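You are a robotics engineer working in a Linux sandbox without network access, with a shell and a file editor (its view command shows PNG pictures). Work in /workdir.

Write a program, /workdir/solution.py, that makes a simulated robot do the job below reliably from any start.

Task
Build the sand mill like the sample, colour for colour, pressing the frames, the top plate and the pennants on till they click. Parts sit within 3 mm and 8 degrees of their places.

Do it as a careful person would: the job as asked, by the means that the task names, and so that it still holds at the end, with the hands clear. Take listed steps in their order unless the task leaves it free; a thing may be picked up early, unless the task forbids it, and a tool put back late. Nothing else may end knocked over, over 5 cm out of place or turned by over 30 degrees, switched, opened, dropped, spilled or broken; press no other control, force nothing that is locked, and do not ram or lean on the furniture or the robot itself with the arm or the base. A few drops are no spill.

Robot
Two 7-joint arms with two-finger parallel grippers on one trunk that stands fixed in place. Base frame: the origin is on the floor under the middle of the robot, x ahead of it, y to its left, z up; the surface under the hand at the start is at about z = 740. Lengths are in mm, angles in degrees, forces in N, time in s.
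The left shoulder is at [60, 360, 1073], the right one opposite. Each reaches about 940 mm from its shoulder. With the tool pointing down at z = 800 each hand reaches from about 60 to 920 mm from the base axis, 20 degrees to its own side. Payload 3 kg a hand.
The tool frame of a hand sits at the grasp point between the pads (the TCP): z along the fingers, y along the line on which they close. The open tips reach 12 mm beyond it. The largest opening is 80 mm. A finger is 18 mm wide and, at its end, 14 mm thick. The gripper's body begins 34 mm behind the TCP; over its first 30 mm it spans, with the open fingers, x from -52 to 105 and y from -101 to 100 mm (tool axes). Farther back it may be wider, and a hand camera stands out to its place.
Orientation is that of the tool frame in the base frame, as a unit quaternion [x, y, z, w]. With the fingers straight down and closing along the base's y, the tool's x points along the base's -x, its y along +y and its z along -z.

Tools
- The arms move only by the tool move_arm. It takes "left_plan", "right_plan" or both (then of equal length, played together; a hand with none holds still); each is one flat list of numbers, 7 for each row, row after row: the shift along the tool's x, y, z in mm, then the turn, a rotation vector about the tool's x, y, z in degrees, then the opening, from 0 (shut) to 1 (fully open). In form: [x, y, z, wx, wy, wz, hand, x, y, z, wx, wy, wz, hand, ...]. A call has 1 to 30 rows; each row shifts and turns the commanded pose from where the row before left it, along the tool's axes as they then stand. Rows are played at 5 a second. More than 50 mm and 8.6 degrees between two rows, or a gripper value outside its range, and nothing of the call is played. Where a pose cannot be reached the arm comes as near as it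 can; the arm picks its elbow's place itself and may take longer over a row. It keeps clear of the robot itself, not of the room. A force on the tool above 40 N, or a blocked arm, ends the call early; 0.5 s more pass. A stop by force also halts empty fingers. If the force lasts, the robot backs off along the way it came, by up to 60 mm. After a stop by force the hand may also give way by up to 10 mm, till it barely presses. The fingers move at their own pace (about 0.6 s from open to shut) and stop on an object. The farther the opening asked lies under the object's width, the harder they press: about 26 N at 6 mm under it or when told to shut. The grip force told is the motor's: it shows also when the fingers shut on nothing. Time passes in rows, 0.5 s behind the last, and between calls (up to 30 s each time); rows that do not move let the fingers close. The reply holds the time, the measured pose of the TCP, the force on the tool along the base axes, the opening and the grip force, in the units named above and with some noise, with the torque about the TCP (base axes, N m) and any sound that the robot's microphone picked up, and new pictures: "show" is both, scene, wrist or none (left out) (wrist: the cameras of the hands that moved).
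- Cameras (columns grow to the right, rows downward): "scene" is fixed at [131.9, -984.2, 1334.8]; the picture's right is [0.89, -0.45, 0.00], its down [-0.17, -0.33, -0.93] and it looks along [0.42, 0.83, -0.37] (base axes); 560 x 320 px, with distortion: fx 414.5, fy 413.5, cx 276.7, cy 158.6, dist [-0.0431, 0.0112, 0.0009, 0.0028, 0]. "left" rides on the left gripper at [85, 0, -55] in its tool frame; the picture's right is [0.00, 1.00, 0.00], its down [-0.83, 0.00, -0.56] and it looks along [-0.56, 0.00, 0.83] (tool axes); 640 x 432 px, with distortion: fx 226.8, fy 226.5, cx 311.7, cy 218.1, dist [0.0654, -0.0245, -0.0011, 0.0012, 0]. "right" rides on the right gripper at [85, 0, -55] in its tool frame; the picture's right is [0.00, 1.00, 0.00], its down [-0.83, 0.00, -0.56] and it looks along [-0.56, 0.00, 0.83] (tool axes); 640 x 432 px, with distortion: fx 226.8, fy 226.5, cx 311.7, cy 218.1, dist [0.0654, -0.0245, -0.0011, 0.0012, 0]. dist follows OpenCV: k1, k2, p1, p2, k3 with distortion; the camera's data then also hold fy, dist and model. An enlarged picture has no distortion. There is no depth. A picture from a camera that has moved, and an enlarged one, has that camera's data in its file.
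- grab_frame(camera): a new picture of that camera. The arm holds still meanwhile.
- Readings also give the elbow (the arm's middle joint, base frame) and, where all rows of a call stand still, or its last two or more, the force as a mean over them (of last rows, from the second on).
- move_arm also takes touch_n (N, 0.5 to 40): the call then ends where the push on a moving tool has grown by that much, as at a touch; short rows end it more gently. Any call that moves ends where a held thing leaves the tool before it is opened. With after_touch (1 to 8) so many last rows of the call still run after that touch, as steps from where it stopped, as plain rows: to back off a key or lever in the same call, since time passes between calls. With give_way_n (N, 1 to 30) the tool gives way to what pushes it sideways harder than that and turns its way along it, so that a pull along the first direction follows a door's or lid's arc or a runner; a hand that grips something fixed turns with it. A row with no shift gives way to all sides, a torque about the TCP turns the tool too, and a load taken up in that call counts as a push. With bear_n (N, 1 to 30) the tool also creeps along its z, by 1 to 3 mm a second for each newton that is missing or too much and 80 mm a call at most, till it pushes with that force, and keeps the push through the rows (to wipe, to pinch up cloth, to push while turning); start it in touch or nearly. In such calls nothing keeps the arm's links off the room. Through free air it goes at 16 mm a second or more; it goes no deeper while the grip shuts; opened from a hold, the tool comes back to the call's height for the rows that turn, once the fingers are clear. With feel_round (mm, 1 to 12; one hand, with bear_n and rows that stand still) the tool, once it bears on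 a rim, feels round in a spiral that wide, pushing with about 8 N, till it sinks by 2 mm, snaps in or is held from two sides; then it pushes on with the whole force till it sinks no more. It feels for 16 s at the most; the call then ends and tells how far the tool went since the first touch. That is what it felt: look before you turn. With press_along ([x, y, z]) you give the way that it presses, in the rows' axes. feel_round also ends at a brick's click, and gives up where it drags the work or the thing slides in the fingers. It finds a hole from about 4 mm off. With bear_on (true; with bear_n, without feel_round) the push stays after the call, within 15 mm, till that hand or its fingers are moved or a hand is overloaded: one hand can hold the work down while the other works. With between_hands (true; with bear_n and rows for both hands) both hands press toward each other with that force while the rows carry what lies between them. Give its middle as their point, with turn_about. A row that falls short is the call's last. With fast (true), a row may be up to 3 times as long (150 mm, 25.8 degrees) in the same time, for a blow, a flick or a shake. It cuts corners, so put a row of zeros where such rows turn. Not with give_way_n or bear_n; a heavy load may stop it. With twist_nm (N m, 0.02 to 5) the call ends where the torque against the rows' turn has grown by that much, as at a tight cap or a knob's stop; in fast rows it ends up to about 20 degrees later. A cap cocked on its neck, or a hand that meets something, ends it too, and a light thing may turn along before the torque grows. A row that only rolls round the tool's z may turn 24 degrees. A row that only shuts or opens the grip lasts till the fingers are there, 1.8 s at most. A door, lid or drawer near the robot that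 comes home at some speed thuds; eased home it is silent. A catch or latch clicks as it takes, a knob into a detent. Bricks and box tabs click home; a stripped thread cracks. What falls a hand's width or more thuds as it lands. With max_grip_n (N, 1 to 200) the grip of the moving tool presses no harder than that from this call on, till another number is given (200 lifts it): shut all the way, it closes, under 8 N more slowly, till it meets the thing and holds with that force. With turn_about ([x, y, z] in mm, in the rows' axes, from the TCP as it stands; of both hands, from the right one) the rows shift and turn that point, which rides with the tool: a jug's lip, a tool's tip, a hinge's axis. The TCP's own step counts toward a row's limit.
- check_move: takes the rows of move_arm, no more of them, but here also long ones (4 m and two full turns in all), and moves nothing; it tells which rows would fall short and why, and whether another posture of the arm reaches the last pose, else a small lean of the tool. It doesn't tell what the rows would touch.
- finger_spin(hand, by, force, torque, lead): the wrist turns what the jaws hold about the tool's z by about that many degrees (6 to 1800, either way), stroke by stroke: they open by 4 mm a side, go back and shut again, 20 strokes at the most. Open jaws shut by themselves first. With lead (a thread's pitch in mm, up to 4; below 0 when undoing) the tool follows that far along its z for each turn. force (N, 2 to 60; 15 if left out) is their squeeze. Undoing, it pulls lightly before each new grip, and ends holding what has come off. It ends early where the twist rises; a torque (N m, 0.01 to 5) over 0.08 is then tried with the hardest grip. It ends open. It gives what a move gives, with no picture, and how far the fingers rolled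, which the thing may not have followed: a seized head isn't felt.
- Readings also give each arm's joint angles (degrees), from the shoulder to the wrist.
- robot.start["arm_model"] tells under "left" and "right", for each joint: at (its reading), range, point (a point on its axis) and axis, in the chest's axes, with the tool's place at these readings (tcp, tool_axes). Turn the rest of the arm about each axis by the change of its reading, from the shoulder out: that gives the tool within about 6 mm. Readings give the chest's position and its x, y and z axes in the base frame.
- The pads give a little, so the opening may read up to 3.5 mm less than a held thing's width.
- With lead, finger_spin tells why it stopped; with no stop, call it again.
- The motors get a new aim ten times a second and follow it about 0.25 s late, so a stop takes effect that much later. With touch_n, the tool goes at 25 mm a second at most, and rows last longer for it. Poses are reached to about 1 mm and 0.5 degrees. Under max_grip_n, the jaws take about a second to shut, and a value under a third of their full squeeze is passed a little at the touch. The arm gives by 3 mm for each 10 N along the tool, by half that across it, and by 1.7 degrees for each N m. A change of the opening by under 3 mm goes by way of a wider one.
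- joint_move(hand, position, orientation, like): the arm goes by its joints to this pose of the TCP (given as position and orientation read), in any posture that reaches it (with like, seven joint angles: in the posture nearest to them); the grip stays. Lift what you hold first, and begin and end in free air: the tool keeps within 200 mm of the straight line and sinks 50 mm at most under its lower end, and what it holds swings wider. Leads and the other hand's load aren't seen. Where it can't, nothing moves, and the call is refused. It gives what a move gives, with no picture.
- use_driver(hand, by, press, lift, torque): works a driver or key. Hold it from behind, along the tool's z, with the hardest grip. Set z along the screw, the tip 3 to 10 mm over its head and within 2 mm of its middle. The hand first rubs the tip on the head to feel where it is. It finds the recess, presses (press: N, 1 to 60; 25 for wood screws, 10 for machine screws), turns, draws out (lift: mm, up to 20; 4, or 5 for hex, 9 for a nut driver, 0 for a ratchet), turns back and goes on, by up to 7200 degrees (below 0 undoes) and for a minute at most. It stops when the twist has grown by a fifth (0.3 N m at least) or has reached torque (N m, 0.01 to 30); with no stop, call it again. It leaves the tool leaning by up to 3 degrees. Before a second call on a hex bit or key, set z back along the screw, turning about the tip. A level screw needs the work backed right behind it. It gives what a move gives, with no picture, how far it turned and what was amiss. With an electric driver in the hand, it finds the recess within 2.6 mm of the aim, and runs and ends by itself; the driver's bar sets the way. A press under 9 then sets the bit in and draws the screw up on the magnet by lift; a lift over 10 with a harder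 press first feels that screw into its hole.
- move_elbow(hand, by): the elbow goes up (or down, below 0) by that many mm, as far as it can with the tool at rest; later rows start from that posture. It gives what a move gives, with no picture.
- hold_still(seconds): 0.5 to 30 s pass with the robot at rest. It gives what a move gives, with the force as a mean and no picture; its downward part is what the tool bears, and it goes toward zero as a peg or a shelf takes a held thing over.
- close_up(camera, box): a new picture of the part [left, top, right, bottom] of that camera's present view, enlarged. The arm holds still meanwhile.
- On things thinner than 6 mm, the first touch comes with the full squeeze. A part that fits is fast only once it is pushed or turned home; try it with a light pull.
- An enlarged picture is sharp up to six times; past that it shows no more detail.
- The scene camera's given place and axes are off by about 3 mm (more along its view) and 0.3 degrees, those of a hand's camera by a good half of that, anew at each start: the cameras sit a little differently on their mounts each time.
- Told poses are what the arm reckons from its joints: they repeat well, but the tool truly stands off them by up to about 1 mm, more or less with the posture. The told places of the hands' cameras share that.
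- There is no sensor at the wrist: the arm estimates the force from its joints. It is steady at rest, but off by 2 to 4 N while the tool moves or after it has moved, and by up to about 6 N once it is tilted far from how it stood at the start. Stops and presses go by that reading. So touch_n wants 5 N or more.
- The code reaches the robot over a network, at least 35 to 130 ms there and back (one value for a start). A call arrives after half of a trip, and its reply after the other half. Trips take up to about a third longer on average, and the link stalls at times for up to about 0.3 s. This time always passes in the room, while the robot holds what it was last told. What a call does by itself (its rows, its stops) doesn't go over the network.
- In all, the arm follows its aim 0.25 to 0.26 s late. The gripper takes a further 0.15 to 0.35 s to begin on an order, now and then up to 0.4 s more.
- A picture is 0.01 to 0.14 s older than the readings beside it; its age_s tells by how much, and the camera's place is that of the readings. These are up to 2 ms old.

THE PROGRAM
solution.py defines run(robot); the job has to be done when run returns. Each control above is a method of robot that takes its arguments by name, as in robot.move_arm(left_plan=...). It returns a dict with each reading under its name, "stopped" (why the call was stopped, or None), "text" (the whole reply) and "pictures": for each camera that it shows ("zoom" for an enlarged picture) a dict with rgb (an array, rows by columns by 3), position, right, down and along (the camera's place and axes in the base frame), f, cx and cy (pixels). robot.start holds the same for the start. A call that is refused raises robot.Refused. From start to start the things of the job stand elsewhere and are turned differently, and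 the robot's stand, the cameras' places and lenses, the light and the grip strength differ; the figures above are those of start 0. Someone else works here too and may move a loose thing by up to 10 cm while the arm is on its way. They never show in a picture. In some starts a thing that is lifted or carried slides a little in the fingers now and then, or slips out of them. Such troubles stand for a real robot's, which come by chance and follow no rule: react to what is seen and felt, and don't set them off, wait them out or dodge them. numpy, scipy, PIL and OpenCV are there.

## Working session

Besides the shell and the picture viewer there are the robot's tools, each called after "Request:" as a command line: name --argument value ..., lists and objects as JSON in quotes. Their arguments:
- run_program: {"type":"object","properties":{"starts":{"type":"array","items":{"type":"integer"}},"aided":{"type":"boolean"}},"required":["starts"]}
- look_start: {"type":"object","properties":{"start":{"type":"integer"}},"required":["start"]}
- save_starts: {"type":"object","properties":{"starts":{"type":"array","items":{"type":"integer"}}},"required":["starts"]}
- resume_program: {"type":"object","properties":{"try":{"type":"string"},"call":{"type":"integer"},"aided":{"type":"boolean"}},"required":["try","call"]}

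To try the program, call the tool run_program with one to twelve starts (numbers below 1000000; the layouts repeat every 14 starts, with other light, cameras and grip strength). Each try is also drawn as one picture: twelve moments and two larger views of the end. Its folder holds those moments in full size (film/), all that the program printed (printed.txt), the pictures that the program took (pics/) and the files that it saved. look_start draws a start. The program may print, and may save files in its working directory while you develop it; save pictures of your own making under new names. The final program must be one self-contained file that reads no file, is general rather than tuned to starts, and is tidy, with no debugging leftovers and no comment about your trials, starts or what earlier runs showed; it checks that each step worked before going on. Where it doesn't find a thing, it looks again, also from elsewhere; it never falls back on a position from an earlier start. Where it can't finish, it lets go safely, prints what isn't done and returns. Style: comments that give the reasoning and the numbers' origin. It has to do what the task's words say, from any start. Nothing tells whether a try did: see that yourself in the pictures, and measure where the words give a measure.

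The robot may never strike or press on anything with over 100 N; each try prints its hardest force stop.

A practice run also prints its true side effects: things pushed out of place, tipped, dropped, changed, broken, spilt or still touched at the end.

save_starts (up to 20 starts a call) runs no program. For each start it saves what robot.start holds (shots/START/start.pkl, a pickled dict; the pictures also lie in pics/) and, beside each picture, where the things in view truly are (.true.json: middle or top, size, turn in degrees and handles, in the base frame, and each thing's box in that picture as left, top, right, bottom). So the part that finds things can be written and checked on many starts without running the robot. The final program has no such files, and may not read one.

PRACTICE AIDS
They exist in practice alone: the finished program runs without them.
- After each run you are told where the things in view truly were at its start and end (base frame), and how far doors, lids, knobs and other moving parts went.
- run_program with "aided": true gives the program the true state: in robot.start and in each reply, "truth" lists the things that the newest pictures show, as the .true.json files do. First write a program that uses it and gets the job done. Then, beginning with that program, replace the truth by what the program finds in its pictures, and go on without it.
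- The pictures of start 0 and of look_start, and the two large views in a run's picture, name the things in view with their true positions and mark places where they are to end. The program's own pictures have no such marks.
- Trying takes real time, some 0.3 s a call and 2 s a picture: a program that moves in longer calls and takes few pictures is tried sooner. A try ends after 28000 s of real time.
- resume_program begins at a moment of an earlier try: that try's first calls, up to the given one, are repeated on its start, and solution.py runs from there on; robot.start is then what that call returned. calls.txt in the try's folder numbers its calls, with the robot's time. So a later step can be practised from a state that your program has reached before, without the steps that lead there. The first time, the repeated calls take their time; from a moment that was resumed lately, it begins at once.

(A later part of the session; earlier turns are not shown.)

```bash
cd /workdir && cat runs/010_start2/log.txt | tail -40 && wc -l src/*.py dev/hooks.py
```

```text
[14s c22 p18]   identify [ 121. -149.    2.] 12 -> purple pail 0.63 [ 121.2 -148.4  -11.8] y-6.1 t0.0 err[-0.3  0.8  0.2] 0.2s
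[14s c22 p18]   identify [-110.  -88.   15.] 35 -> white top plate 0.91 [-84.7 -83.7  -1.1] y-0.2 t0.0 err[ 0.6  1.  -1.1] 1.4s
[14s c23 p19]   identify [-85. -84.   8.] 12 -> white top plate 0.92 [-84.8 -83.7  -0.6] y-0.2 t0.0 err[ 0.5  1.  -0.6] 0.5s
[14s c23 p19]   identify [  19. -119.   15.] 35 -> white pan 0.75 [  23.1 -116.3   -0.1] y127.4 t0.0 err[ 0.5  0.6 -0.1] 0.9s
[14s c24 p20]   identify [  23. -116.    8.] 12 -> white pan 0.72 [  22.8 -116.1   -0.2] y127.4 t0.0 err[ 0.2  0.8 -0.2] 0.4s
[14s c24 p20]   identify [ 64. 114.  15.] 35 -> red pennant 0.21 [ 62.2 111.6   0. ] y70.7 t0.0 err[ 1.2 -0.9  0.5] 2.0s
[14s c25 p21]   identify [ 65. 118.  31.] 12 -> red pennant 0.36 [ 61.9 112.5  -0. ] y72.2 t0.0 err[0.7 0.  0.5] 1.2s
[14s c25 p21]   identify [-136. -171.   15.] 35 -> red pennant 0.04 [-105.  -175.7  -11.9] y166.7 t0.0 err[-174.9 -293.1  -11.4] 2.0s
[14s c25 p21]   identify [ -56. -171.   15.] 35 -> red pennant 0.04 [ -81.5 -174.7  -11.9] y173.8 t0.0 err[-151.6 -292.9  -11.4] 2.0s
[34s c27 p22] sample blue yellow red pink green orange
[34s c28 p23]   identify [244. -82.  15.] 35 -> red pennant 0.84 [228.1 -95.2   0.1] y-1.1 t0.0 err[0.3 0.2 0.6] 0.4s
[34s c29 p24]   identify [235. -95.  31.] 12 -> red pennant 0.85 [227.7 -95.1   0. ] y-2.5 t0.0 err[-0.1  0.2  0.5] 0.4s
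[34s c29 p24]   identify [ 51. 160.  15.] 35 -> red pennant 0.83 [ 62.  111.5  -0.1] y72.1 t0.0 err[ 0.8 -1.   0.4] 0.4s
[34s c30 p25]   identify [ 64. 118.  30.] 12 -> red pennant 0.80 [ 61.6 111.8   0.1] y71.4 t0.0 err[ 0.5 -0.6  0.6] 0.4s
[34s c30 p25]   identify [243.  -2.  15.] 35 -> yellow hopper 0.58 [232.3 -24.4  -0.1] y0.4 t0.0 err[ 0.4  1.1 -1.1] 2.1s
[34s c31 p26]   identify [232. -24.  20.] 12 -> yellow hopper 0.74 [232.1 -24.6   0.4] y0.4 t0.0 err[ 0.2  0.9 -0.6] 0.4s
[42s c33 p27]   identify [-231.    6.   15.] 35 -> yellow wheel 0.77 [-227.5    2.6   18.2] y-0.0 t1.7 err[ 0.6 -0.2  0.2] 0.5s
[42s c34 p28]   identify [-227.    3.   18.] 12 -> yellow wheel 0.77 [-227.5    3.1   18.1] y-0.2 t2.2 err[0.5 0.4 0.1] 0.5s
[42s c34 p28]   identify [-255.   61.   15.] 35 -> green frame 0.73 [-240.3   76.2   -1.3] y59.5 t0.0 err[ 0.5  0.4 -1.3] 0.6s
[42s c35 p29]   identify [-240.   76.   28.] 12 -> green frame 0.78 [-240.5   76.2   -0.4] y59.5 t0.0 err[ 0.3  0.4 -0.4] 0.6s
[42s c35 p29]   identify [-204.  -82.   15.] 35 -> pink wheel 0.73 [-204.8  -80.2   18.3] y-0.0 t1.8 err[0.5 0.1 0.3] 0.5s
[42s c36 p30]   identify [-205.  -80.   18.] 12 -> pink wheel 0.75 [-204.8  -79.8   18. ] y179.9 t58.1 err[ 0.5  0.5 -0. ] 0.5s
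[42s c36 p30] CRASH Traceback (most recent call last):
  File "solution.py", line 1721, in run
    try: _run(robot)
         ~~~~^^^^^^^
  File "solution.py", line 1646, in run
    builder.build()
    ~~~~~~~~~~~~~^^
  File "solution.py", line 1632, in build
    self.advance(part)
    ~~~~~~~~~~~~^^^^^^
  File "solution.py", line 1618, in advance
    moves = self.moves_to(part, self.relief_at_turn(part), [part.place], [0], True)
  File "solution.py", line 1420, in moves_to
    puts, put_cost = grasps.only(useful).costs(relief, arm, part.kind, goals)
                     ^^^^^^^^^^^
AttributeError: 'Grasps' object has no attribute 'only'

[42s c36 p30] END cpu 29
  229 src/a_geometry.py
  128 src/b_parts.py
  223 src/c_vision.py
  169 src/d_find.py
  227 src/e_arm.py
  167 src/f_plan.py
  231 src/g_bench.py
  273 src/h_job.py
   76 dev/hooks.py
 1723 total
```

```bash
cd /workdir && cat src/a_geometry.py src/b_parts.py
```

```text
"""Builds the toy sand mill like its sample.

Every part is found by fitting a small solid model to the hand cameras' pictures.  A grasp is then
chosen that suits both the place where the part lies and its seat on the mill; where there is none,
the part is first set down on a free spot in a better pose.  Before a part is seated, it and the mill
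are measured again with the same camera, so that slips in the fingers and camera errors cancel.

Lengths are in mm, angles in degrees, forces in N.  Poses are 4 x 4 matrices.
"""
import collections
import functools
import itertools
import re

import cv2
import numpy as np
from scipy.spatial import ConvexHull, Delaunay, cKDTree
from scipy.spatial.transform import Rotation

# ----------------------------------------------------------------------------------------------
# Poses
# ----------------------------------------------------------------------------------------------

X, Y, Z = np.eye(3)


def pose(rotation=None, position=(0, 0, 0)):
    T = np.eye(4)
    if rotation is not None:
        T[:3, :3] = rotation
    T[:3, 3] = position
    return T


def shift(*vector):
    return pose(position=np.ravel(vector))


def rotation_by(vector):
    """Rotation matrix of a rotation vector in radians."""
    return cv2.Rodrigues(np.asarray(vector, float))[0]


def turn(axis, degrees):
    return pose(rotation_by(np.radians(degrees) * np.asarray(axis)))


def inv(T):
    return pose(T[:3, :3].T, -T[:3, :3].T @ T[:3, 3])


def apply(T, points):
    return np.asarray(points) @ T[:3, :3].T + T[:3, 3]


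def norm(v):
    v = np.asarray(v)
    return np.sqrt(np.einsum('...i,...i', v, v))


def unit(v):
    v = np.asarray(v, float)
    return v / np.maximum(norm(v), 1e-9)[..., None]


def angle(a, b):
    return float(np.degrees(np.arccos(np.clip(unit(a) @ unit(b), -1, 1))))


def turn_between(A, B):
    """Rotation vector, in degrees and in the axes of A, that leads from A to B."""
    return Rotation.from_matrix(A[:3, :3].T @ B[:3, :3]).as_rotvec(degrees=True)


def swing(a, b):
    """The least rotation that takes direction a to direction b."""
    axis = np.cross(a, b)
    if norm(axis) < 1e-6:
        axis = np.cross(a, X if abs(a[0]) < 0.9 else Y)
    return turn(unit(axis), angle(a, b))


def about(point, T):
    return shift(point) @ T @ shift(-np.asarray(point))


def blend(A, B, share):
    step = rotation_by(np.radians(turn_between(A, B)) * share)
    return pose(A[:3, :3] @ step, A[:3, 3] + share * (B[:3, 3] - A[:3, 3]))


def heading(v):
    return float(np.degrees(np.arctan2(v[1], v[0])))


def wrap(degrees):
    return (degrees + 180) % 360 - 180


# ----------------------------------------------------------------------------------------------
# Solid models.  A solid is a stack of closed rings of points, capped at both ends.
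# ----------------------------------------------------------------------------------------------

def prism(outline, low, high, axis=2):
    """An anticlockwise outline, in the two axes that follow `axis`, drawn out along that axis."""
    rings = np.array([[(a, b, h) for a, b in outline] for h in (low, high)], float)
    return np.roll(rings, axis + 1, axis=2)


def block(x, y, z):
    (x0, x1), (y0, y1) = sorted(x), sorted(y)
    return prism([(x0, y0), (x1, y0), (x1, y1), (x0, y1)], *sorted(z))


def lathe(profile, at=(0, 0), axis=2, sides=32):
    """A turned body; the (radius, height) profile runs up the outside, then down the inside."""
    a = np.arange(sides) * 2 * np.pi / sides
    rings = np.array([np.c_[at[0] + r * np.cos(a), at[1] + r * np.sin(a), np.full(sides, h)]
                      for r, h in profile])
    return np.roll(rings, axis + 1, axis=2)


def tray(half_x, half_y, profile):
    """Like lathe, but with the four quarters of each ring pulled apart to a rounded rectangle."""
    a = np.radians([q * 90 + k * 22.5 for q in range(4) for k in range(5)])
    corner = np.repeat([(1, 1), (-1, 1), (-1, -1), (1, -1)], 5, axis=0) * (half_x, half_y)
    return np.array([np.c_[corner + r * np.c_[np.cos(a), np.sin(a)], np.full(20, h)]
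                     for r, h in profile])


def ring_normal(ring):
    return unit(np.cross(ring, np.roll(ring, -1, axis=0)).sum(axis=0))


def cap_triangles(ring):
    flat = (ring @ swing(Z, ring_normal(ring))[:3, :2]).astype(np.float32)
    return [ring[t] for t in Delaunay(flat).simplices
            if cv2.pointPolygonTest(flat, tuple(map(float, flat[t].mean(axis=0))), False) > 0]


def triangles_of(solids):
    triangles = []
    for rings in solids:
        after = np.roll(rings, -1, axis=1)
        for corners in ((rings[:-1], after[:-1], after[1:]), (rings[:-1], after[1:], rings[1:])):
            triangles.extend(np.stack(corners, axis=2).reshape(-1, 3, 3))
        triangles += cap_triangles(rings[0]) + cap_triangles(rings[-1])
    return np.array(triangles)


def surface_points(triangles, spacing):
    points = []
    for a, b, c in triangles:
        n = int(np.ceil(1.5 * max(norm(b - a), norm(c - a), norm(c - b)) / spacing))
        i, j = np.triu_indices(n + 1)
        points.append(a + np.outer(i, b - a) / n + np.outer(j - i, c - a) / n)
    points = np.vstack([triangles.reshape(-1, 3)] + points)
    return points[np.unique(np.round(points / spacing), axis=0, return_index=True)[1]]


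def hidden(points, eye, triangles, slack=0.6):
    """Which points lie, seen from eye, more than `slack` behind one of the triangles."""
    a, b, c = (triangles[:, k] - eye for k in range(3))
    sides = np.array([np.cross(b, c), np.cross(c, a), np.cross(a, b)])
    volume = np.einsum('ij,ij->i', a, sides[0])
    keep = np.abs(volume) > 1e-3
    rays = (points - eye).astype(np.float32)
    u, v, w = (rays @ (side[keep] / volume[keep, None]).T.astype(np.float32) for side in sides)
    behind = u + v + w > (1 + slack / norm(rays))[:, None]
    return (behind & (np.minimum(np.minimum(u, v), w) > -1e-5)).any(axis=1)


class Shape:
    """Solids with what is needed to see them (edge samples) and to avoid them (surface points)."""

    def __init__(self, solids, circles=(), spacing=2.0):
        """`circles` are the rims of holes: (x, y, z, radius, +1 on a top face or -1 underneath)."""
        self.triangles = triangles_of(solids)
        self.points = surface_points(self.triangles, 1.25 * spacing)
        corners = self.triangles.reshape(-1, 3)
        self.hull = corners[ConvexHull(corners).vertices]
        self.centre = (corners.min(axis=0) + corners.max(axis=0)) / 2
        self.radius = norm(corners - self.centre).max()
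        edges = []                                   # start, end, normals of the two faces
        for rings in solids:
            after = np.roll(rings, -1, axis=1)
            faces = unit(np.cross(after[1:] - rings[:-1], rings[1:] - after[:-1]))
            ends = [np.broadcast_to(s * ring_normal(rings[k]), faces[:1].shape)
                    for s, k in ((-1, 0), (1, -1))]
            bands = np.concatenate([ends[0], faces, ends[1]])
            edges.append(np.stack([rings, after, bands[:-1], bands[1:]], axis=2))
            edges.append(np.stack([rings[:-1], rings[1:], faces, np.roll(faces, 1, axis=1)], axis=2))
        for x, y, z, radius, side in circles:
            ring = lathe([(radius, z)], (x, y), sides=16 if radius < 5 else 32)[0]
            face = np.broadcast_to(side * Z, ring.shape)
            inward = unit((x, y, z) - ring)
            edges.append(np.stack([ring, np.roll(ring, -1, axis=0), face, inward], axis=1))
        edges = np.vstack([e.reshape(-1, 4, 3) for e in edges])
        length = norm(edges[:, 1] - edges[:, 0])
        count = np.maximum(1, np.round(length / spacing)).astype(int)
        share = np.concatenate([(np.arange(n) + 0.5) / n for n in count])
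        start, end, self.face_a, self.face_b = np.repeat(edges, count, axis=0).transpose(1, 0, 2)
        self.corner = start + share[:, None] * (end - start)
        self.tangent = unit(end - start)
        self.length = np.repeat(length / count, count)
        self.sharp = np.einsum('ij,ij->i', self.face_a, self.face_b) < np.cos(np.radians(50))
        # Moulded edges are rounded by about 0.5 mm, so they show a little inside the sharp corner.
        self.edge = self.corner - 0.15 * unit(self.face_a + self.face_b) * self.sharp[:, None]
        self.sketches = {}

    def edges_seen(self, eye):
        """Edge samples in sight from eye (in the shape's axes), and which of them are contours."""
        towards = eye - self.edge
        front_a = np.einsum('ij,ij->i', towards, self.face_a) > 0
        front_b = np.einsum('ij,ij->i', towards, self.face_b) > 0
        contour = front_a != front_b
        index = np.flatnonzero(contour | (self.sharp & front_a))
        index = index[~hidden(self.corner[index], eye, self.triangles)]
        return index, contour[index]

    def sketch(self, eye):
        """Some 80 weighted edge samples as seen from about this eye; kept, to make searches quick."""
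        key = tuple(np.round(7 * unit(eye - self.centre)))
        if key not in self.sketches:
            index, contour = self.edges_seen(self.centre + 280 * unit(key))
            total = np.cumsum(self.length[index] * np.where(contour, 1, 0.5))
            picks = np.searchsorted(total, (np.arange(80) + 0.5) / 80 * total[-1])
            self.sketches[key] = index[picks], total[-1] / 80
        return self.sketches[key]


# ----------------------------------------------------------------------------------------------
# The toy.  Its sizes were taken from close pictures of the parts.  A part's origin is the middle
# of its underside (a wheel's: its middle), with x along the foot and z up as it sits on the mill.
# ----------------------------------------------------------------------------------------------

SIDES = (-1, 1)
TOWER_X, RING_X = -20, 44                            # on the foot
FOOT_TOP, FRAME_HEIGHT = 24, 52
PEGS = [(29 * a, 15 * b) for a in SIDES for b in SIDES]


def peg(x, y, z, height=6):
    return lathe([(3, z), (3, z + height - 2), (1.9, z + height)], (x, y), sides=10)


def foot_solids():
    solids = [tray(64.2, 34.1, [(1.8, 0), (1.8, 3.8), (1.2, 4.4)]),
              lathe([(17.7, 4.4), (17.7, 10.4), (14.6, 10.4), (14.6, 4.4)], (RING_X, 0))]
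    for a in SIDES:
        solids += [block((TOWER_X + 23 * a, TOWER_X + 35 * a), (-24, 24), (4.4, FOOT_TOP)),
                   block((TOWER_X - 20, TOWER_X + 20), (26.5 * a, 29.4 * a), (4.4, 7.5))]
    return solids + [peg(TOWER_X + x, y, FOOT_TOP) for x, y in PEGS]


def frame_solids():
    half = [(24, 0), (24, FRAME_HEIGHT), (8, FRAME_HEIGHT), (4.2, 45.5), (4.2, 25.4)]
    wall = half + [(-y, z) for y, z in half[::-1]]
    return ([prism(wall, x, x + 12, axis=0) for x in (-35, 23)]
            + [block((-23, 23), (20 * a, 24 * a), (0, 6)) for a in SIDES]
            + [peg(x, y, FRAME_HEIGHT) for x, y in PEGS])


def wheel_solids():
    paddle = block((-18.4, 18.4), (-0.95, 0.95), (-17.4, 17.4))
    return ([lathe([(3.4, -37.9), (3.4, 37.9)], axis=0, sides=12)]
            + [lathe([(18, x), (18, x + 2.2)], axis=0) for x in (-20.6, 18.4)]
            + [apply(turn(X, 60 * k), paddle) for k in range(3)])


class Kind:
    """What is the same for all parts of one make."""

    def __init__(self, name, shape, pinches, entry, likes=(), axis=None, clicks=False):
        self.name, self.shape, self.clicks = name, shape, clicks
        self.pinches = pinches       # (middle of the pads, closing direction, width, dislike)
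        self.entry = entry           # how far above its seat it first meets the mill
        self.axis = axis             # it may be turned at will about this axis
        self.likes = [pose()] + list(likes)          # other turns that leave it the same
        self.paint = np.zeros(len(shape.points))     # which of a part's colours each point has


HALF_TURN = [turn(Z, 180)]
FOOT = Kind('foot', Shape(foot_solids()), [], 0)
FRAME = Kind(
    'frame', Shape(frame_solids()),
    [((0, y, z), X, 70, y / 14) for y in (0, 14) for z in (14, 26, 34, 43)]
    + [((29, 0, z), Y, 48, 2) for z in (14, 26, 34, 43)]
    + [((29, y, z), X, 12, 3) for y in (-14, 0, 14) for z in (18, 34, 43)],
    entry=6, likes=HALF_TURN, clicks=True)
# Pads that meet only the paddles' tips squeeze a wheel out, so they also take one disc's rim.
WHEEL = Kind(
    'wheel', Shape(wheel_solids()),
    [((12.3, 0, 0), Y, 36, 0), ((19.5, 0, 0), Y, 36, 0), ((0, 0, 14.5), X, 40, 0)],
    entry=26, likes=HALF_TURN, axis=X)
PLATE = Kind(
    'top plate',
    Shape([block((-54, 54), (-24, 24), (0, 10))] + [peg(44 * a, 0, 10, 8) for a in SIDES],
          [(x, y, z, r, side) for z, side in ((0, -1), (10, 1))
           for x, y, r in [(0, 0, 9.1)] + [(x, y, 3.3) for x, y in PEGS]]),
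    [((x, 0, 9.5), Y, 48, abs(x) / 15) for x in (0, 10, 25, 44)],
    entry=6, likes=HALF_TURN, clicks=True)
PAN = Kind(
    'pan',
    Shape([tray(18, 21, [(2.5, 0), (4, 1.5), (4, 15.4), (3.4, 16), (2.6, 16), (2, 15.4), (2, 3.2)])]),
    [((0, 0, 14), Y, 50, 0), ((0, 0, 11), Y, 50, 0), ((0, 0, 11), X, 44, 0)],
    entry=20, likes=HALF_TURN)
PAIL = Kind(
    'pail', Shape([lathe([(11.3, 0), (13, 1.7), (16, 28.1), (14.4, 28.1), (12, 2)])]),
    [((0, 0, 22.5), Y, 32, 0), ((0, 0, 12), Y, 30, 2)], entry=6, axis=Z)
HOPPER = Kind(
    'hopper',
    Shape([lathe([(8, 0), (8, 9), (13, 9), (13, 12.4), (27, 30), (27, 40), (24.8, 40), (24.8, 31),
                  (6, 12), (6, 0.5)])]),
    [((0, 0, 34), Y, 54, 0)], entry=9, axis=Z)
SIEVE = Kind(
    'sieve',
    Shape([lathe([(22, 0), (22, 6.8), (27, 6.8), (27, 17), (24.8, 17), (24.8, 9), (20.5, 9),
                  (20.5, 2)])]),
    [((0, 0, 16.5), Y, 54, 0), ((0, 0, 12), Y, 54, 0)], entry=7, axis=Z)
PENNANT = Kind(
    'pennant',
    Shape([lathe([(8, 0), (8, 15.4)], sides=20), lathe([(2, 15.4), (2, 61)], sides=12),
           prism([(43.2, 2), (60.1, 2), (52, 21.7)], -0.5, 0.5, axis=1)]),
    [((0, 0, z), turn(Z, a)[:3, 1], width, 0) for z, width in ((26.5, 4), (9, 16))
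     for a in range(0, 180, 15)],
    entry=8, clicks=True)
PENNANT.paint[(PENNANT.shape.points[:, 0] > 2.1) & (PENNANT.shape.points[:, 2] > 40)] = 1   # the flag

PLATE_Z = FOOT_TOP + 3 * FRAME_HEIGHT

# The work frame has its origin under the middle of the foot, x towards the pail's ring and y
# towards the wall.  The work board and its fixtures are laid out round the foot like this.
BOARD = np.array([(-280, -125), (280, 130)])
TABLE = np.array([(-301, -168), (480, 181)])
NEXT_BOARD_X = 300
TABLE_Z, WALL_Y = -12, 186
BOARD_GREY = np.array([1.04, 1.0, 0.91])             # its red, green and blue under a plain camera
SAMPLE_AT = (194, 78, 0)
TABLE_TOP = Shape([block(*TABLE.T, (TABLE_Z - 1, TABLE_Z))], spacing=50)
BOARDS = Shape([block(x, BOARD[:, 1], (TABLE_Z, 0)) for x in (BOARD[:, 0], (NEXT_BOARD_X, TABLE[1, 0]))],
               spacing=50)
CORNER_BLOCKS = Shape([block((x0 * a, 74 * a), (y0 * b, 44 * b), (0, 11))
                       for a in SIDES for b in SIDES for x0, y0 in ((52, 37.5), (67.5, 22))])
RAILS = Shape([block((-22, 22), (11 * a, 15 * a), (0, 3.5)) for a in SIDES])
FIXTURES = ([(CORNER_BLOCKS, shift(at)) for at in ((0, 0, 0), SAMPLE_AT)]
            + [(RAILS, shift(x, y, 0)) for x, y in ((-129, 2), (-229, 2), (-206, -81))]
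            + [(Shape([block((123, 193), (12, 30), (0, 0.2))]), pose())]        # the sample's label
            + [(Shape([peg(0, 0, 0, 8)]), shift(x, -95, 0)) for x in (164, 227)]
            + [(Shape([lathe([(15, 0), (15, 10), (9, 10), (9, 0.1)], sides=16)]), shift(231, -25, 0))])


def floor_z(points, margin=0.0):
    """Height of the board or the table under each point; the boards count `margin` larger."""
    x, y = points[..., 0], points[..., 1]
    along = ((x > BOARD[0, 0] - margin) & (x < BOARD[1, 0] + margin)) | (x > NEXT_BOARD_X - margin)
    return np.where(along & (y > BOARD[0, 1] - margin) & (y < BOARD[1, 1] + margin), 0.0, TABLE_Z)
```

```bash
cd /workdir && cat src/c_vision.py src/d_find.py
```

```text
# ----------------------------------------------------------------------------------------------
# Seeing
# ----------------------------------------------------------------------------------------------

# Hue, its spread and the least saturation of the toy's plastics.  The table's wood lies between
# orange and yellow, but is duller than both.
PLASTICS = dict(red=(1, 12, 0.45), orange=(22, 9, 0.55), yellow=(46, 11, 0.58), green=(131, 20, 0.3),
                teal=(172, 14, 0.3), blue=(218, 16, 0.3), purple=(272, 22, 0.3), pink=(336, 13, 0.3))

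# How far a fit may stray from its guess: along x, y, z, then round them.
FREE = (20, 20, 20, 30, 30, 30)


def ramp(x, low, high):
    return np.clip((x - low) / (high - low), 0, 1)


def sample(image, pixels):
    pixels = np.asarray(pixels, np.float32)
    return cv2.remap(image, pixels[..., 0], pixels[..., 1], cv2.INTER_LINEAR)


def smooth(image, sigma):
    small = cv2.resize(image, None, fx=0.25, fy=0.25, interpolation=cv2.INTER_AREA)
    return cv2.resize(cv2.GaussianBlur(small, (0, 0), sigma / 4), image.shape[1::-1])


class View:
    """A picture without distortion, with the pose of its camera."""

    def __init__(self, picture, camera, gains=1.0, hand=()):
        self.camera, self.eye = camera, camera[:3, 3]
        self.hand = list(hand)                       # (shape, pose) of the fingers in the picture
        self.focal, self.middle = picture['f'], np.array([picture['cx'], picture['cy']])
        self.rgb = cv2.GaussianBlur((picture['rgb'] * gains).astype(np.float32), (0, 0), 0.9)
        self.size = np.array(self.rgb.shape[1::-1])
        even = np.sqrt(self.rgb + 8)                 # the root evens out grain in light and shade
        self.slopes = [cv2.Sobel(even, -1, 1, 0), cv2.Sobel(even, -1, 0, 1)]
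        self.grain = max(0.25, float(np.median(norm(self.slopes[0][::4, ::4]))))
        self.tints = {}

    def project(self, points):
        c = (points - self.eye) @ self.camera[:3, :3]
        return c[..., :2] / np.maximum(c[..., 2:], 5) * self.focal + self.middle

    def ray(self, pixel):
        return unit(self.camera[:3, :3] @ np.r_[(pixel - self.middle) / self.focal, 1])

    def on_level(self, pixel, z):
        ray = self.ray(pixel)
        return self.eye + ray * (z - self.eye[2]) / min(ray[2], -0.05)

    def scale(self, point):
        """Pixels to the mm at that point."""
        return self.focal / np.maximum((point - self.eye) @ self.camera[:3, 2], 20)

    def inside(self, pixels, border=3):
        return ((pixels > border) & (pixels < self.size - 1 - border)).all(axis=-1)

    def tint(self, colours):
        """How much each pixel looks like one of the colours, from 0 to 1."""
        if colours not in self.tints:
            hue, saturation, value = cv2.split(cv2.cvtColor(self.rgb / 255, cv2.COLOR_RGB2HSV))
            maps = []
            for colour in colours:
                if colour == 'white':
                    maps.append(ramp(saturation, 0.32, 0.2) * ramp(value, 0.12, 0.2))
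                elif colour == 'black':
                    maps.append(ramp(value, 0.5, 0.3))
                else:
                    middle, spread, least = PLASTICS[colour]
                    maps.append(ramp(np.abs(wrap(hue - middle)), spread + 2, spread - 2)
                                * ramp(saturation, least - 0.06, least + 0.06))
            self.tints[colours] = np.max(maps, axis=0).astype(np.float32)
        return self.tints[colours]

    def strength(self, slope):
        """Edge strength from 0 to 1; it saturates so that faint white edges count, too."""
        slope = np.maximum(slope - self.grain, 0)
        return slope / (slope + 2 * self.grain)

    def in_sight(self, points, others):
        """Which points are in the picture and not behind the fingers or the other things."""
        seen = self.inside(self.project(points))
        rays = unit(points - self.eye)
        for shape, T in self.hand + list(others):
            offset = apply(T, shape.centre) - self.eye
            near = seen & (offset @ offset - (rays @ offset) ** 2 < shape.radius ** 2)
            if near.any():
                back = inv(T)
                seen[near] = ~hidden(apply(back, points[near]), apply(back, self.eye),
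                                     shape.triangles, slack=2.0)
        return seen

    def outline(self, things):
        """Mask of the pixels that these (shape, pose) pairs cover."""
        mask = np.zeros(self.rgb.shape[:2], np.uint8)
        for shape, T in things:
            corners = np.clip(self.project(apply(T, shape.triangles)), -5000, 5000)
            for triangle in np.round(corners * 4).astype(np.int32):
                cv2.fillConvexPoly(mask, triangle, 1, shift=2)
        return mask

    def edges(self, shape, T, others=()):
        """The shape's edge samples that can be seen, and their weights: creases are often faint."""
        index, contour = shape.edges_seen(apply(inv(T), self.eye))
        seen = self.in_sight(apply(T, shape.edge[index]), others)
        return index[seen], (shape.length[index] * np.where(contour, 1, 0.5))[seen]

    def match(self, points, tangents, colours, reach):
        """Looks up to `reach` pixels across each model edge for the picture's edge.

        Gives the direction of the search, the offset found (pixels) and the edge's strength.
        """
        pixels = self.project(points)
        along = unit(self.project(points + 0.1 * tangents) - pixels).astype(np.float32)
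        across = along[:, ::-1] * np.float32([1, -1])
        steps = np.arange(-int(reach) - 1, int(reach) + 2)
        line = pixels[:, None] + steps[:, None] * across[:, None]
        dx, dy = (sample(s, line) for s in self.slopes)
        slope, askew = (norm(dx * d[:, :1, None] + dy * d[:, 1:, None]) for d in (across, along))
        before, peak, after = slope[:, :-2], slope[:, 1:-1], slope[:, 2:]
        beside = across[:, None] * max(2.5, 1.5 * self.scale(points[0]))   # rims shine; look past them
        tint = np.max([sample(self.tint(colours), line[:, 1:-1] + k * beside) for k in (-1, 0, 1)], 0)
        strength = (self.strength(peak - askew[:, 1:-1]) * (peak >= before) * (peak > after)
                    * (0.2 + 0.8 * tint))
        best = np.arange(len(points)), np.argmax(strength * np.exp(-(steps[1:-1] / reach) ** 2), 1)
        bend = np.minimum((before - 2 * peak + after)[best], -1e-6)
        return across, steps[1:-1][best[1]] + (before - after)[best] / bend / 2, strength[best]


def fit(view, shape, colours, guess, others=(), freedom=FREE, reaches=(5, 4, 3, 2, 1.2, 0.8, 0.6)):
    """Moves the shape till its edges lie on those of the picture, looking ever less far (mm)."""
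    T, strayed = guess, np.zeros(6)
    prior = np.diag(1 / np.square(np.r_[freedom[:3], np.radians(freedom[3:])]))
    for count, reach in enumerate(reaches):
        if count % 2 == 0:
            index, weight = view.edges(shape, T, others)
        if len(index) < 5:
            break
        points, centre = apply(T, shape.edge[index]), apply(T, shape.centre)
        scale = view.scale(centre)
        reach = max(reach, 2.5 / scale)
        across, offset, strength = view.match(points, shape.tangent[index] @ T[:3, :3].T, colours,
                                              reach * scale)
        moved = view.project(points + 0.01 * np.eye(3)[:, None]) - view.project(points)
        by_shift = np.einsum('kij,ij->ik', moved, across) / 0.01 / scale
        J, offset, step = np.c_[by_shift, np.cross(points - centre, by_shift)], offset / scale, np.zeros(6)
        for _ in range(5):
            # An edge is good to about 0.15 mm over each 10 mm of its length: a weight of 4 to the mm.
            w = 4 * weight * strength / (1 + (3 * (offset - J @ step) / reach) ** 2) ** 2
            step = np.linalg.solve(J.T @ (J * w[:, None]) + prior, J.T @ (w * offset) - prior @ strayed)
        strayed += step
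        T = shift(step[:3]) @ about(centre, pose(rotation_by(step[3:]))) @ T
    return T


def support(view, shape, colours, T, others=()):
    """The share of the shape's visible edges that the picture shows, or None if few are visible."""
    index, weight = view.edges(shape, T, others)
    if weight.sum() < 25:
        return None
    slack = max(1.3, 0.5 * view.scale(apply(T, shape.centre)))
    _, offset, strength = view.match(apply(T, shape.edge[index]), shape.tangent[index] @ T[:3, :3].T,
                                     colours, 2 * slack)
    return float(np.average(ramp(strength, 0.1, 0.45) * np.exp(-(offset / slack) ** 4), weights=weight))


def direction_maps(view, colours, low, cell, cells):
    """Coarse maps of where the picture has an edge in each of eight directions, then of the colour.

    The maps begin at the pixel `low` and have `cells` cells a side, each `cell` pixels wide.
    """
    fine = min(3, int(np.ceil(cell)))
    steps = (np.arange(cells * fine) - (fine - 1) / 2) * cell / fine
    grid = low + np.stack(np.meshgrid(steps, steps), axis=-1)
    dx, dy = (sample(s, grid) for s in view.slopes)
    tint = sample(view.tint(colours), grid)
    xx, yy, xy = (dx * dx).sum(2), (dy * dy).sum(2), (dx * dy).sum(2)
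    spread = np.ones((2 * fine + 1,) * 2, np.uint8)
    strength = view.strength(np.sqrt(xx + yy) - view.grain) * cv2.dilate(tint, spread)
    direction = np.arctan2(2 * xy, xx - yy) / 2
    maps = [cv2.dilate(strength * np.cos(direction - k * np.pi / 8) ** 8, spread) for k in range(8)]
    maps = np.array([cv2.GaussianBlur(cv2.resize(m, (cells, cells), interpolation=cv2.INTER_AREA),
                                      (0, 0), 0.7) for m in maps + [tint]])
    maps[:8] -= 0.5 * maps[:8].mean(axis=0)          # clutter has edges in every direction
    return maps


def sweep(view, shape, colours, near, rotations, reach):
    """Slides the shape, in each rotation, up to `reach` mm round a point; the best poses first."""
    scale = view.scale(near)
    cell = scale * max(1.2, shape.radius / 26)
    window = 2 * int(reach * scale / cell) + 1
    cells = window + int(3.2 * shape.radius * scale / cell)
    low = view.project(near) - cell * (cells // 2)
    windows = np.lib.stride_tricks.sliding_window_view(
        direction_maps(view, colours, low, cell, cells), (window, window), axis=(1, 2))

    def corner(pixels):
        column, row = np.clip(np.round((pixels - low) / cell) - window // 2, 0, cells - window).T
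        return row.astype(int), column.astype(int)

    found = []
    for rotation in rotations:
        T = pose(rotation, near - rotation @ shape.centre)
        index, weight = shape.sketch(apply(inv(T), view.eye))
        points = apply(T, shape.edge[index])
        pixels = view.project(points)
        along = view.project(points + shape.tangent[index] @ rotation.T) - pixels
        direction = np.round(np.arctan2(along[:, 0], -along[:, 1]) * 8 / np.pi).astype(int) % 8
        weight = weight * np.minimum(1, norm(along) / scale)
        score = np.tensordot(weight, windows[(direction, *corner(pixels))], 1) / weight.sum() ** 0.75
        body = view.project(apply(T, shape.points[::len(shape.points) // 30]))
        score *= windows[(8, *corner(body))].mean(axis=0)
        best = np.unravel_index(score.argmax(), score.shape)
        found.append((score[best], T, (np.array(best[::-1]) - window // 2) * cell))
    found.sort(key=lambda entry: -entry[0])
    ray, pixel = unit(near - view.eye), view.project(near)
    return [about(view.eye, swing(ray, view.ray(pixel + moved))) @ T
            for score, T, moved in found[:20] if score > max(0.4, 0.7 * found[0][0])]


# ----------------------------------------------------------------------------------------------
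# Finding the parts
# ----------------------------------------------------------------------------------------------

RESTING = (20, 20, 0.7, 15, 15, 30)                  # freedoms of a thing that lies on the floor,
STANDING = (20, 20, 0.3, 0.05, 0.05, 30)             # that stands flat on it
ROLLING = (20, 20, 0.3, 0.5, 0.5, 30)                # and of a wheel with its axle level
UPRIGHT = [(0,), (15, 30)]                           # tilts to look for, in groups
TOPPLED = [(45, 60, 75, 90, 105), (120, 135, 150, 165, 180)]
SURE, LIKELY = 0.6, 0.4      # likeness: a part in its true pose gets 0.6 to 0.9, another part under 0.3


def first(pair):
    return pair[0]


def attitudes(kind, tilts):
    """Rotations, some 15 degrees apart, of a part whose z axis is tilted by these angles."""
    if kind is WHEEL:                                # it rolls, so there the axle's slope counts
        return [(turn(Z, yaw) @ turn(Y, tilt) @ turn(X, roll))[:3, :3] for tilt in tilts if tilt <= 90
                for yaw in range(0, 360 if tilt else 180, 12) for roll in (0, 20, 40)]
    spins = [0] if kind.axis is not None else range(0, 360 // len(kind.likes),
                                                     24 if kind is PENNANT else 10)
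    rotations = []
    for tilt in tilts:
        for way in np.linspace(0, 360, max(1, round(30 * np.sin(np.radians(tilt)))), endpoint=False):
            lean = turn(turn(Z, way)[:3, 0], tilt)
            rotations += [(lean @ turn(Z, spin))[:3, :3] for spin in spins]
    return rotations


def alike(kind, T, reference):
    """Of the poses in which the part looks the same as in T, the one nearest to the reference."""
    options = [T @ L for L in kind.likes]
    if kind.axis is not None:
        axis = reference[:3, :3] @ kind.axis
        options = [pose((swing(axis, P[:3, :3] @ kind.axis) @ reference)[:3, :3], T[:3, 3])
                   for P in options]
    return min(options, key=lambda P: norm(turn_between(reference, P)))


def close_to(kind, A, B, distance, degrees):
    apart = norm(apply(A, kind.shape.centre) - apply(B, kind.shape.centre))
    return apart < distance and norm(turn_between(alike(kind, A, B), B)) < degrees


def gap_below(kind, T):
    """How far the part is above the board or the table (below zero: sunk into them)."""
    points = apply(T, kind.shape.points)
    return float((points[:, 2] - floor_z(points, -2)).min())


def lean_of(kind, T):
    return abs(90 - angle(T[:3, 0], Z)) if kind is WHEEL else angle(T[:3, 2], Z)


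def levelled(kind, T):
    """The part turned upright about its middle; a wheel, till its axle is level."""
    axis, level = (T[:3, 0], unit(T[:3, 0] * (1, 1, 0))) if kind is WHEEL else (T[:3, 2], Z)
    return about(apply(T, kind.shape.centre), swing(axis, level)) @ T


def landed(kind, T, eye):
    """The part slid along the line of sight till it rests on the floor."""
    ray = unit(apply(T, kind.shape.centre) - eye)
    low, high = -90, 90
    for _ in range(10):
        middle = (low + high) / 2
        low, high = (middle, high) if gap_below(kind, shift(middle * ray) @ T) > 0 else (low, middle)
    return shift(low * ray) @ T


def likeness(view, kind, colours, T, others=()):
    """How well a part in this pose explains the picture, from 0 to 1.

    Its edges and its colours must be there, and there should be no other strong edges within its
    outline, nor more of its colour right outside.
    """
    shape = kind.shape
    score = support(view, shape, colours, T, others)
    if not score:
        return 0.0
    points = apply(T, shape.points)
    seen = view.in_sight(points, others)
    for k, colour in enumerate(colours):
        pixels = view.project(points[seen & (kind.paint == k)])
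        if len(pixels):
            tint = cv2.dilate(view.tint((colour,)), np.ones((3, 3), np.uint8))
            score *= ramp(sample(tint, pixels[None]).mean(), 0.1, 0.75)

    centre = apply(T, shape.centre)
    rim = np.ones((2 * int(max(2, view.scale(centre))) + 1,) * 2, np.uint8)
    offsets = [(thing, apply(thing[1], thing[0].centre) - view.eye) for thing in list(others)]
    nearby = [(thing, offset) for thing, offset in offsets
              if norm(np.cross(unit(centre - view.eye), offset)) < thing[0].radius + shape.radius]
    in_front = [thing for thing, offset in nearby if norm(offset) < norm(centre - view.eye)]
    mask = view.outline([(shape, T)])
    within = mask > cv2.dilate(view.outline(view.hand + in_front), rim)
    known = mask | view.outline(view.hand + [thing for thing, _ in nearby])
    around = cv2.dilate(mask, rim, iterations=3) > cv2.dilate(known, rim)
    if 'white' not in colours and around.any():
        score *= 1 - min(1, 2 * view.tint(colours)[around].mean())
    drawn = np.zeros_like(mask)
    index = shape.edges_seen(apply(inv(T), view.eye))[0]
    half = shape.tangent[index] * shape.length[index, None] / 2
    lines = view.project(apply(T, np.stack([shape.edge[index] - half, shape.edge[index] + half], 1)))
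    cv2.polylines(drawn, np.round(lines).astype(np.int32), False, 1, len(rim) + 1)
    strong = view.strength(np.hypot(*(norm(s[within]) for s in view.slopes))) ** 4
    stray = strong[drawn[within] == 0].sum() / (strong.sum() + 0.03 * within.sum() + 1)
    return float(score * (1 - 0.7 * stray))


def settle(view, kind, colours, T, others):
    """Refines a loose part's pose.  One picture tells little of distance and tilt, so poses in
    which it rests on the floor, or even stands flat, are tried as well and are favoured."""
    shape, fine = kind.shape, (2, 1.2, 0.8, 0.6, 0.6)
    resting = fit(view, shape, colours, landed(kind, T, view.eye), others, RESTING, fine)
    options = [(-0.06, fit(view, shape, colours, T, others, FREE, fine)), (0, resting)]
    if lean_of(kind, resting) < 15:
        flat = landed(kind, levelled(kind, resting), view.eye)
        options.append((0.04, fit(view, shape, colours, flat, others,
                                  ROLLING if kind is WHEEL else STANDING, (3, *fine))))
    return max(((likeness(view, kind, colours, P, others) + favour
                 + 0.03 * min(0, gap_below(kind, P) + 4), P) for favour, P in options), key=first)


def best_fits(view, shape, colours, guesses, others, freedom=FREE):
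    fits = [fit(view, shape, colours, T, others, freedom) for T in guesses]
    return sorted(fits, key=lambda T: -(support(view, shape, colours, T, others) or 0))


def recognise(view, kind, colours, near, others, tilts, reach):
    """The likeness and the best pose of such a part near this point."""
    best = (0.0, None)
    for group in tilts:
        guesses = sweep(view, kind.shape, colours, near, attitudes(kind, group), reach)
        tried = []
        for T in best_fits(view, kind.shape, colours, guesses[:3 + 2 * len(group)], ()):
            if len(tried) < 2 and not any(close_to(kind, T, U, 4, 10) for U in tried):
                tried.append(T)
                best = max(best, settle(view, kind, colours, T, others), key=first)
    return best


def spots(view, colour, others):
    """Points where the picture shows a colour that no known thing accounts for; the plainest first."""
    scale = view.scale(view.on_level(view.size / 2, 0))
    cue = view.tint((colour,)).copy()
    if colour == 'white':                            # white plastic is only a little brighter than the board
        grey = view.rgb.min(axis=2)
        board = view.outline([(BOARDS, pose())]) > 0
        plain = np.float32(board & (cue > 0.5))
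        for _ in range(3):
            usual = smooth(grey * plain, 30 * scale) / (smooth(plain, 30 * scale) + 1e-6)
            plain *= np.abs(grey - usual) < 0.12 * usual
        cue[board] *= ramp(grey / (usual + 1), 1.08, 1.2)[board]
        cue *= view.outline([(TABLE_TOP, pose())])
    rim = np.ones((2 * int(2.5 * scale) + 1,) * 2, np.uint8)
    cue[cv2.dilate(view.outline(view.hand + list(others)), rim) > 0] = 0
    cue = smooth(cue, 13 * scale)[::4, ::4]
    rows, columns = np.nonzero((cue == cv2.dilate(cue, np.ones((7, 7)))) & (cue > 0.01))
    order = np.argsort(-cue[rows, columns])
    return [view.on_level(4.0 * np.array([columns[k], rows[k]]), 15) for k in order]


def on_table(point):
    return (point[:2] > TABLE[0] - 20).all() and point[1] < TABLE[1, 1] + 50
```

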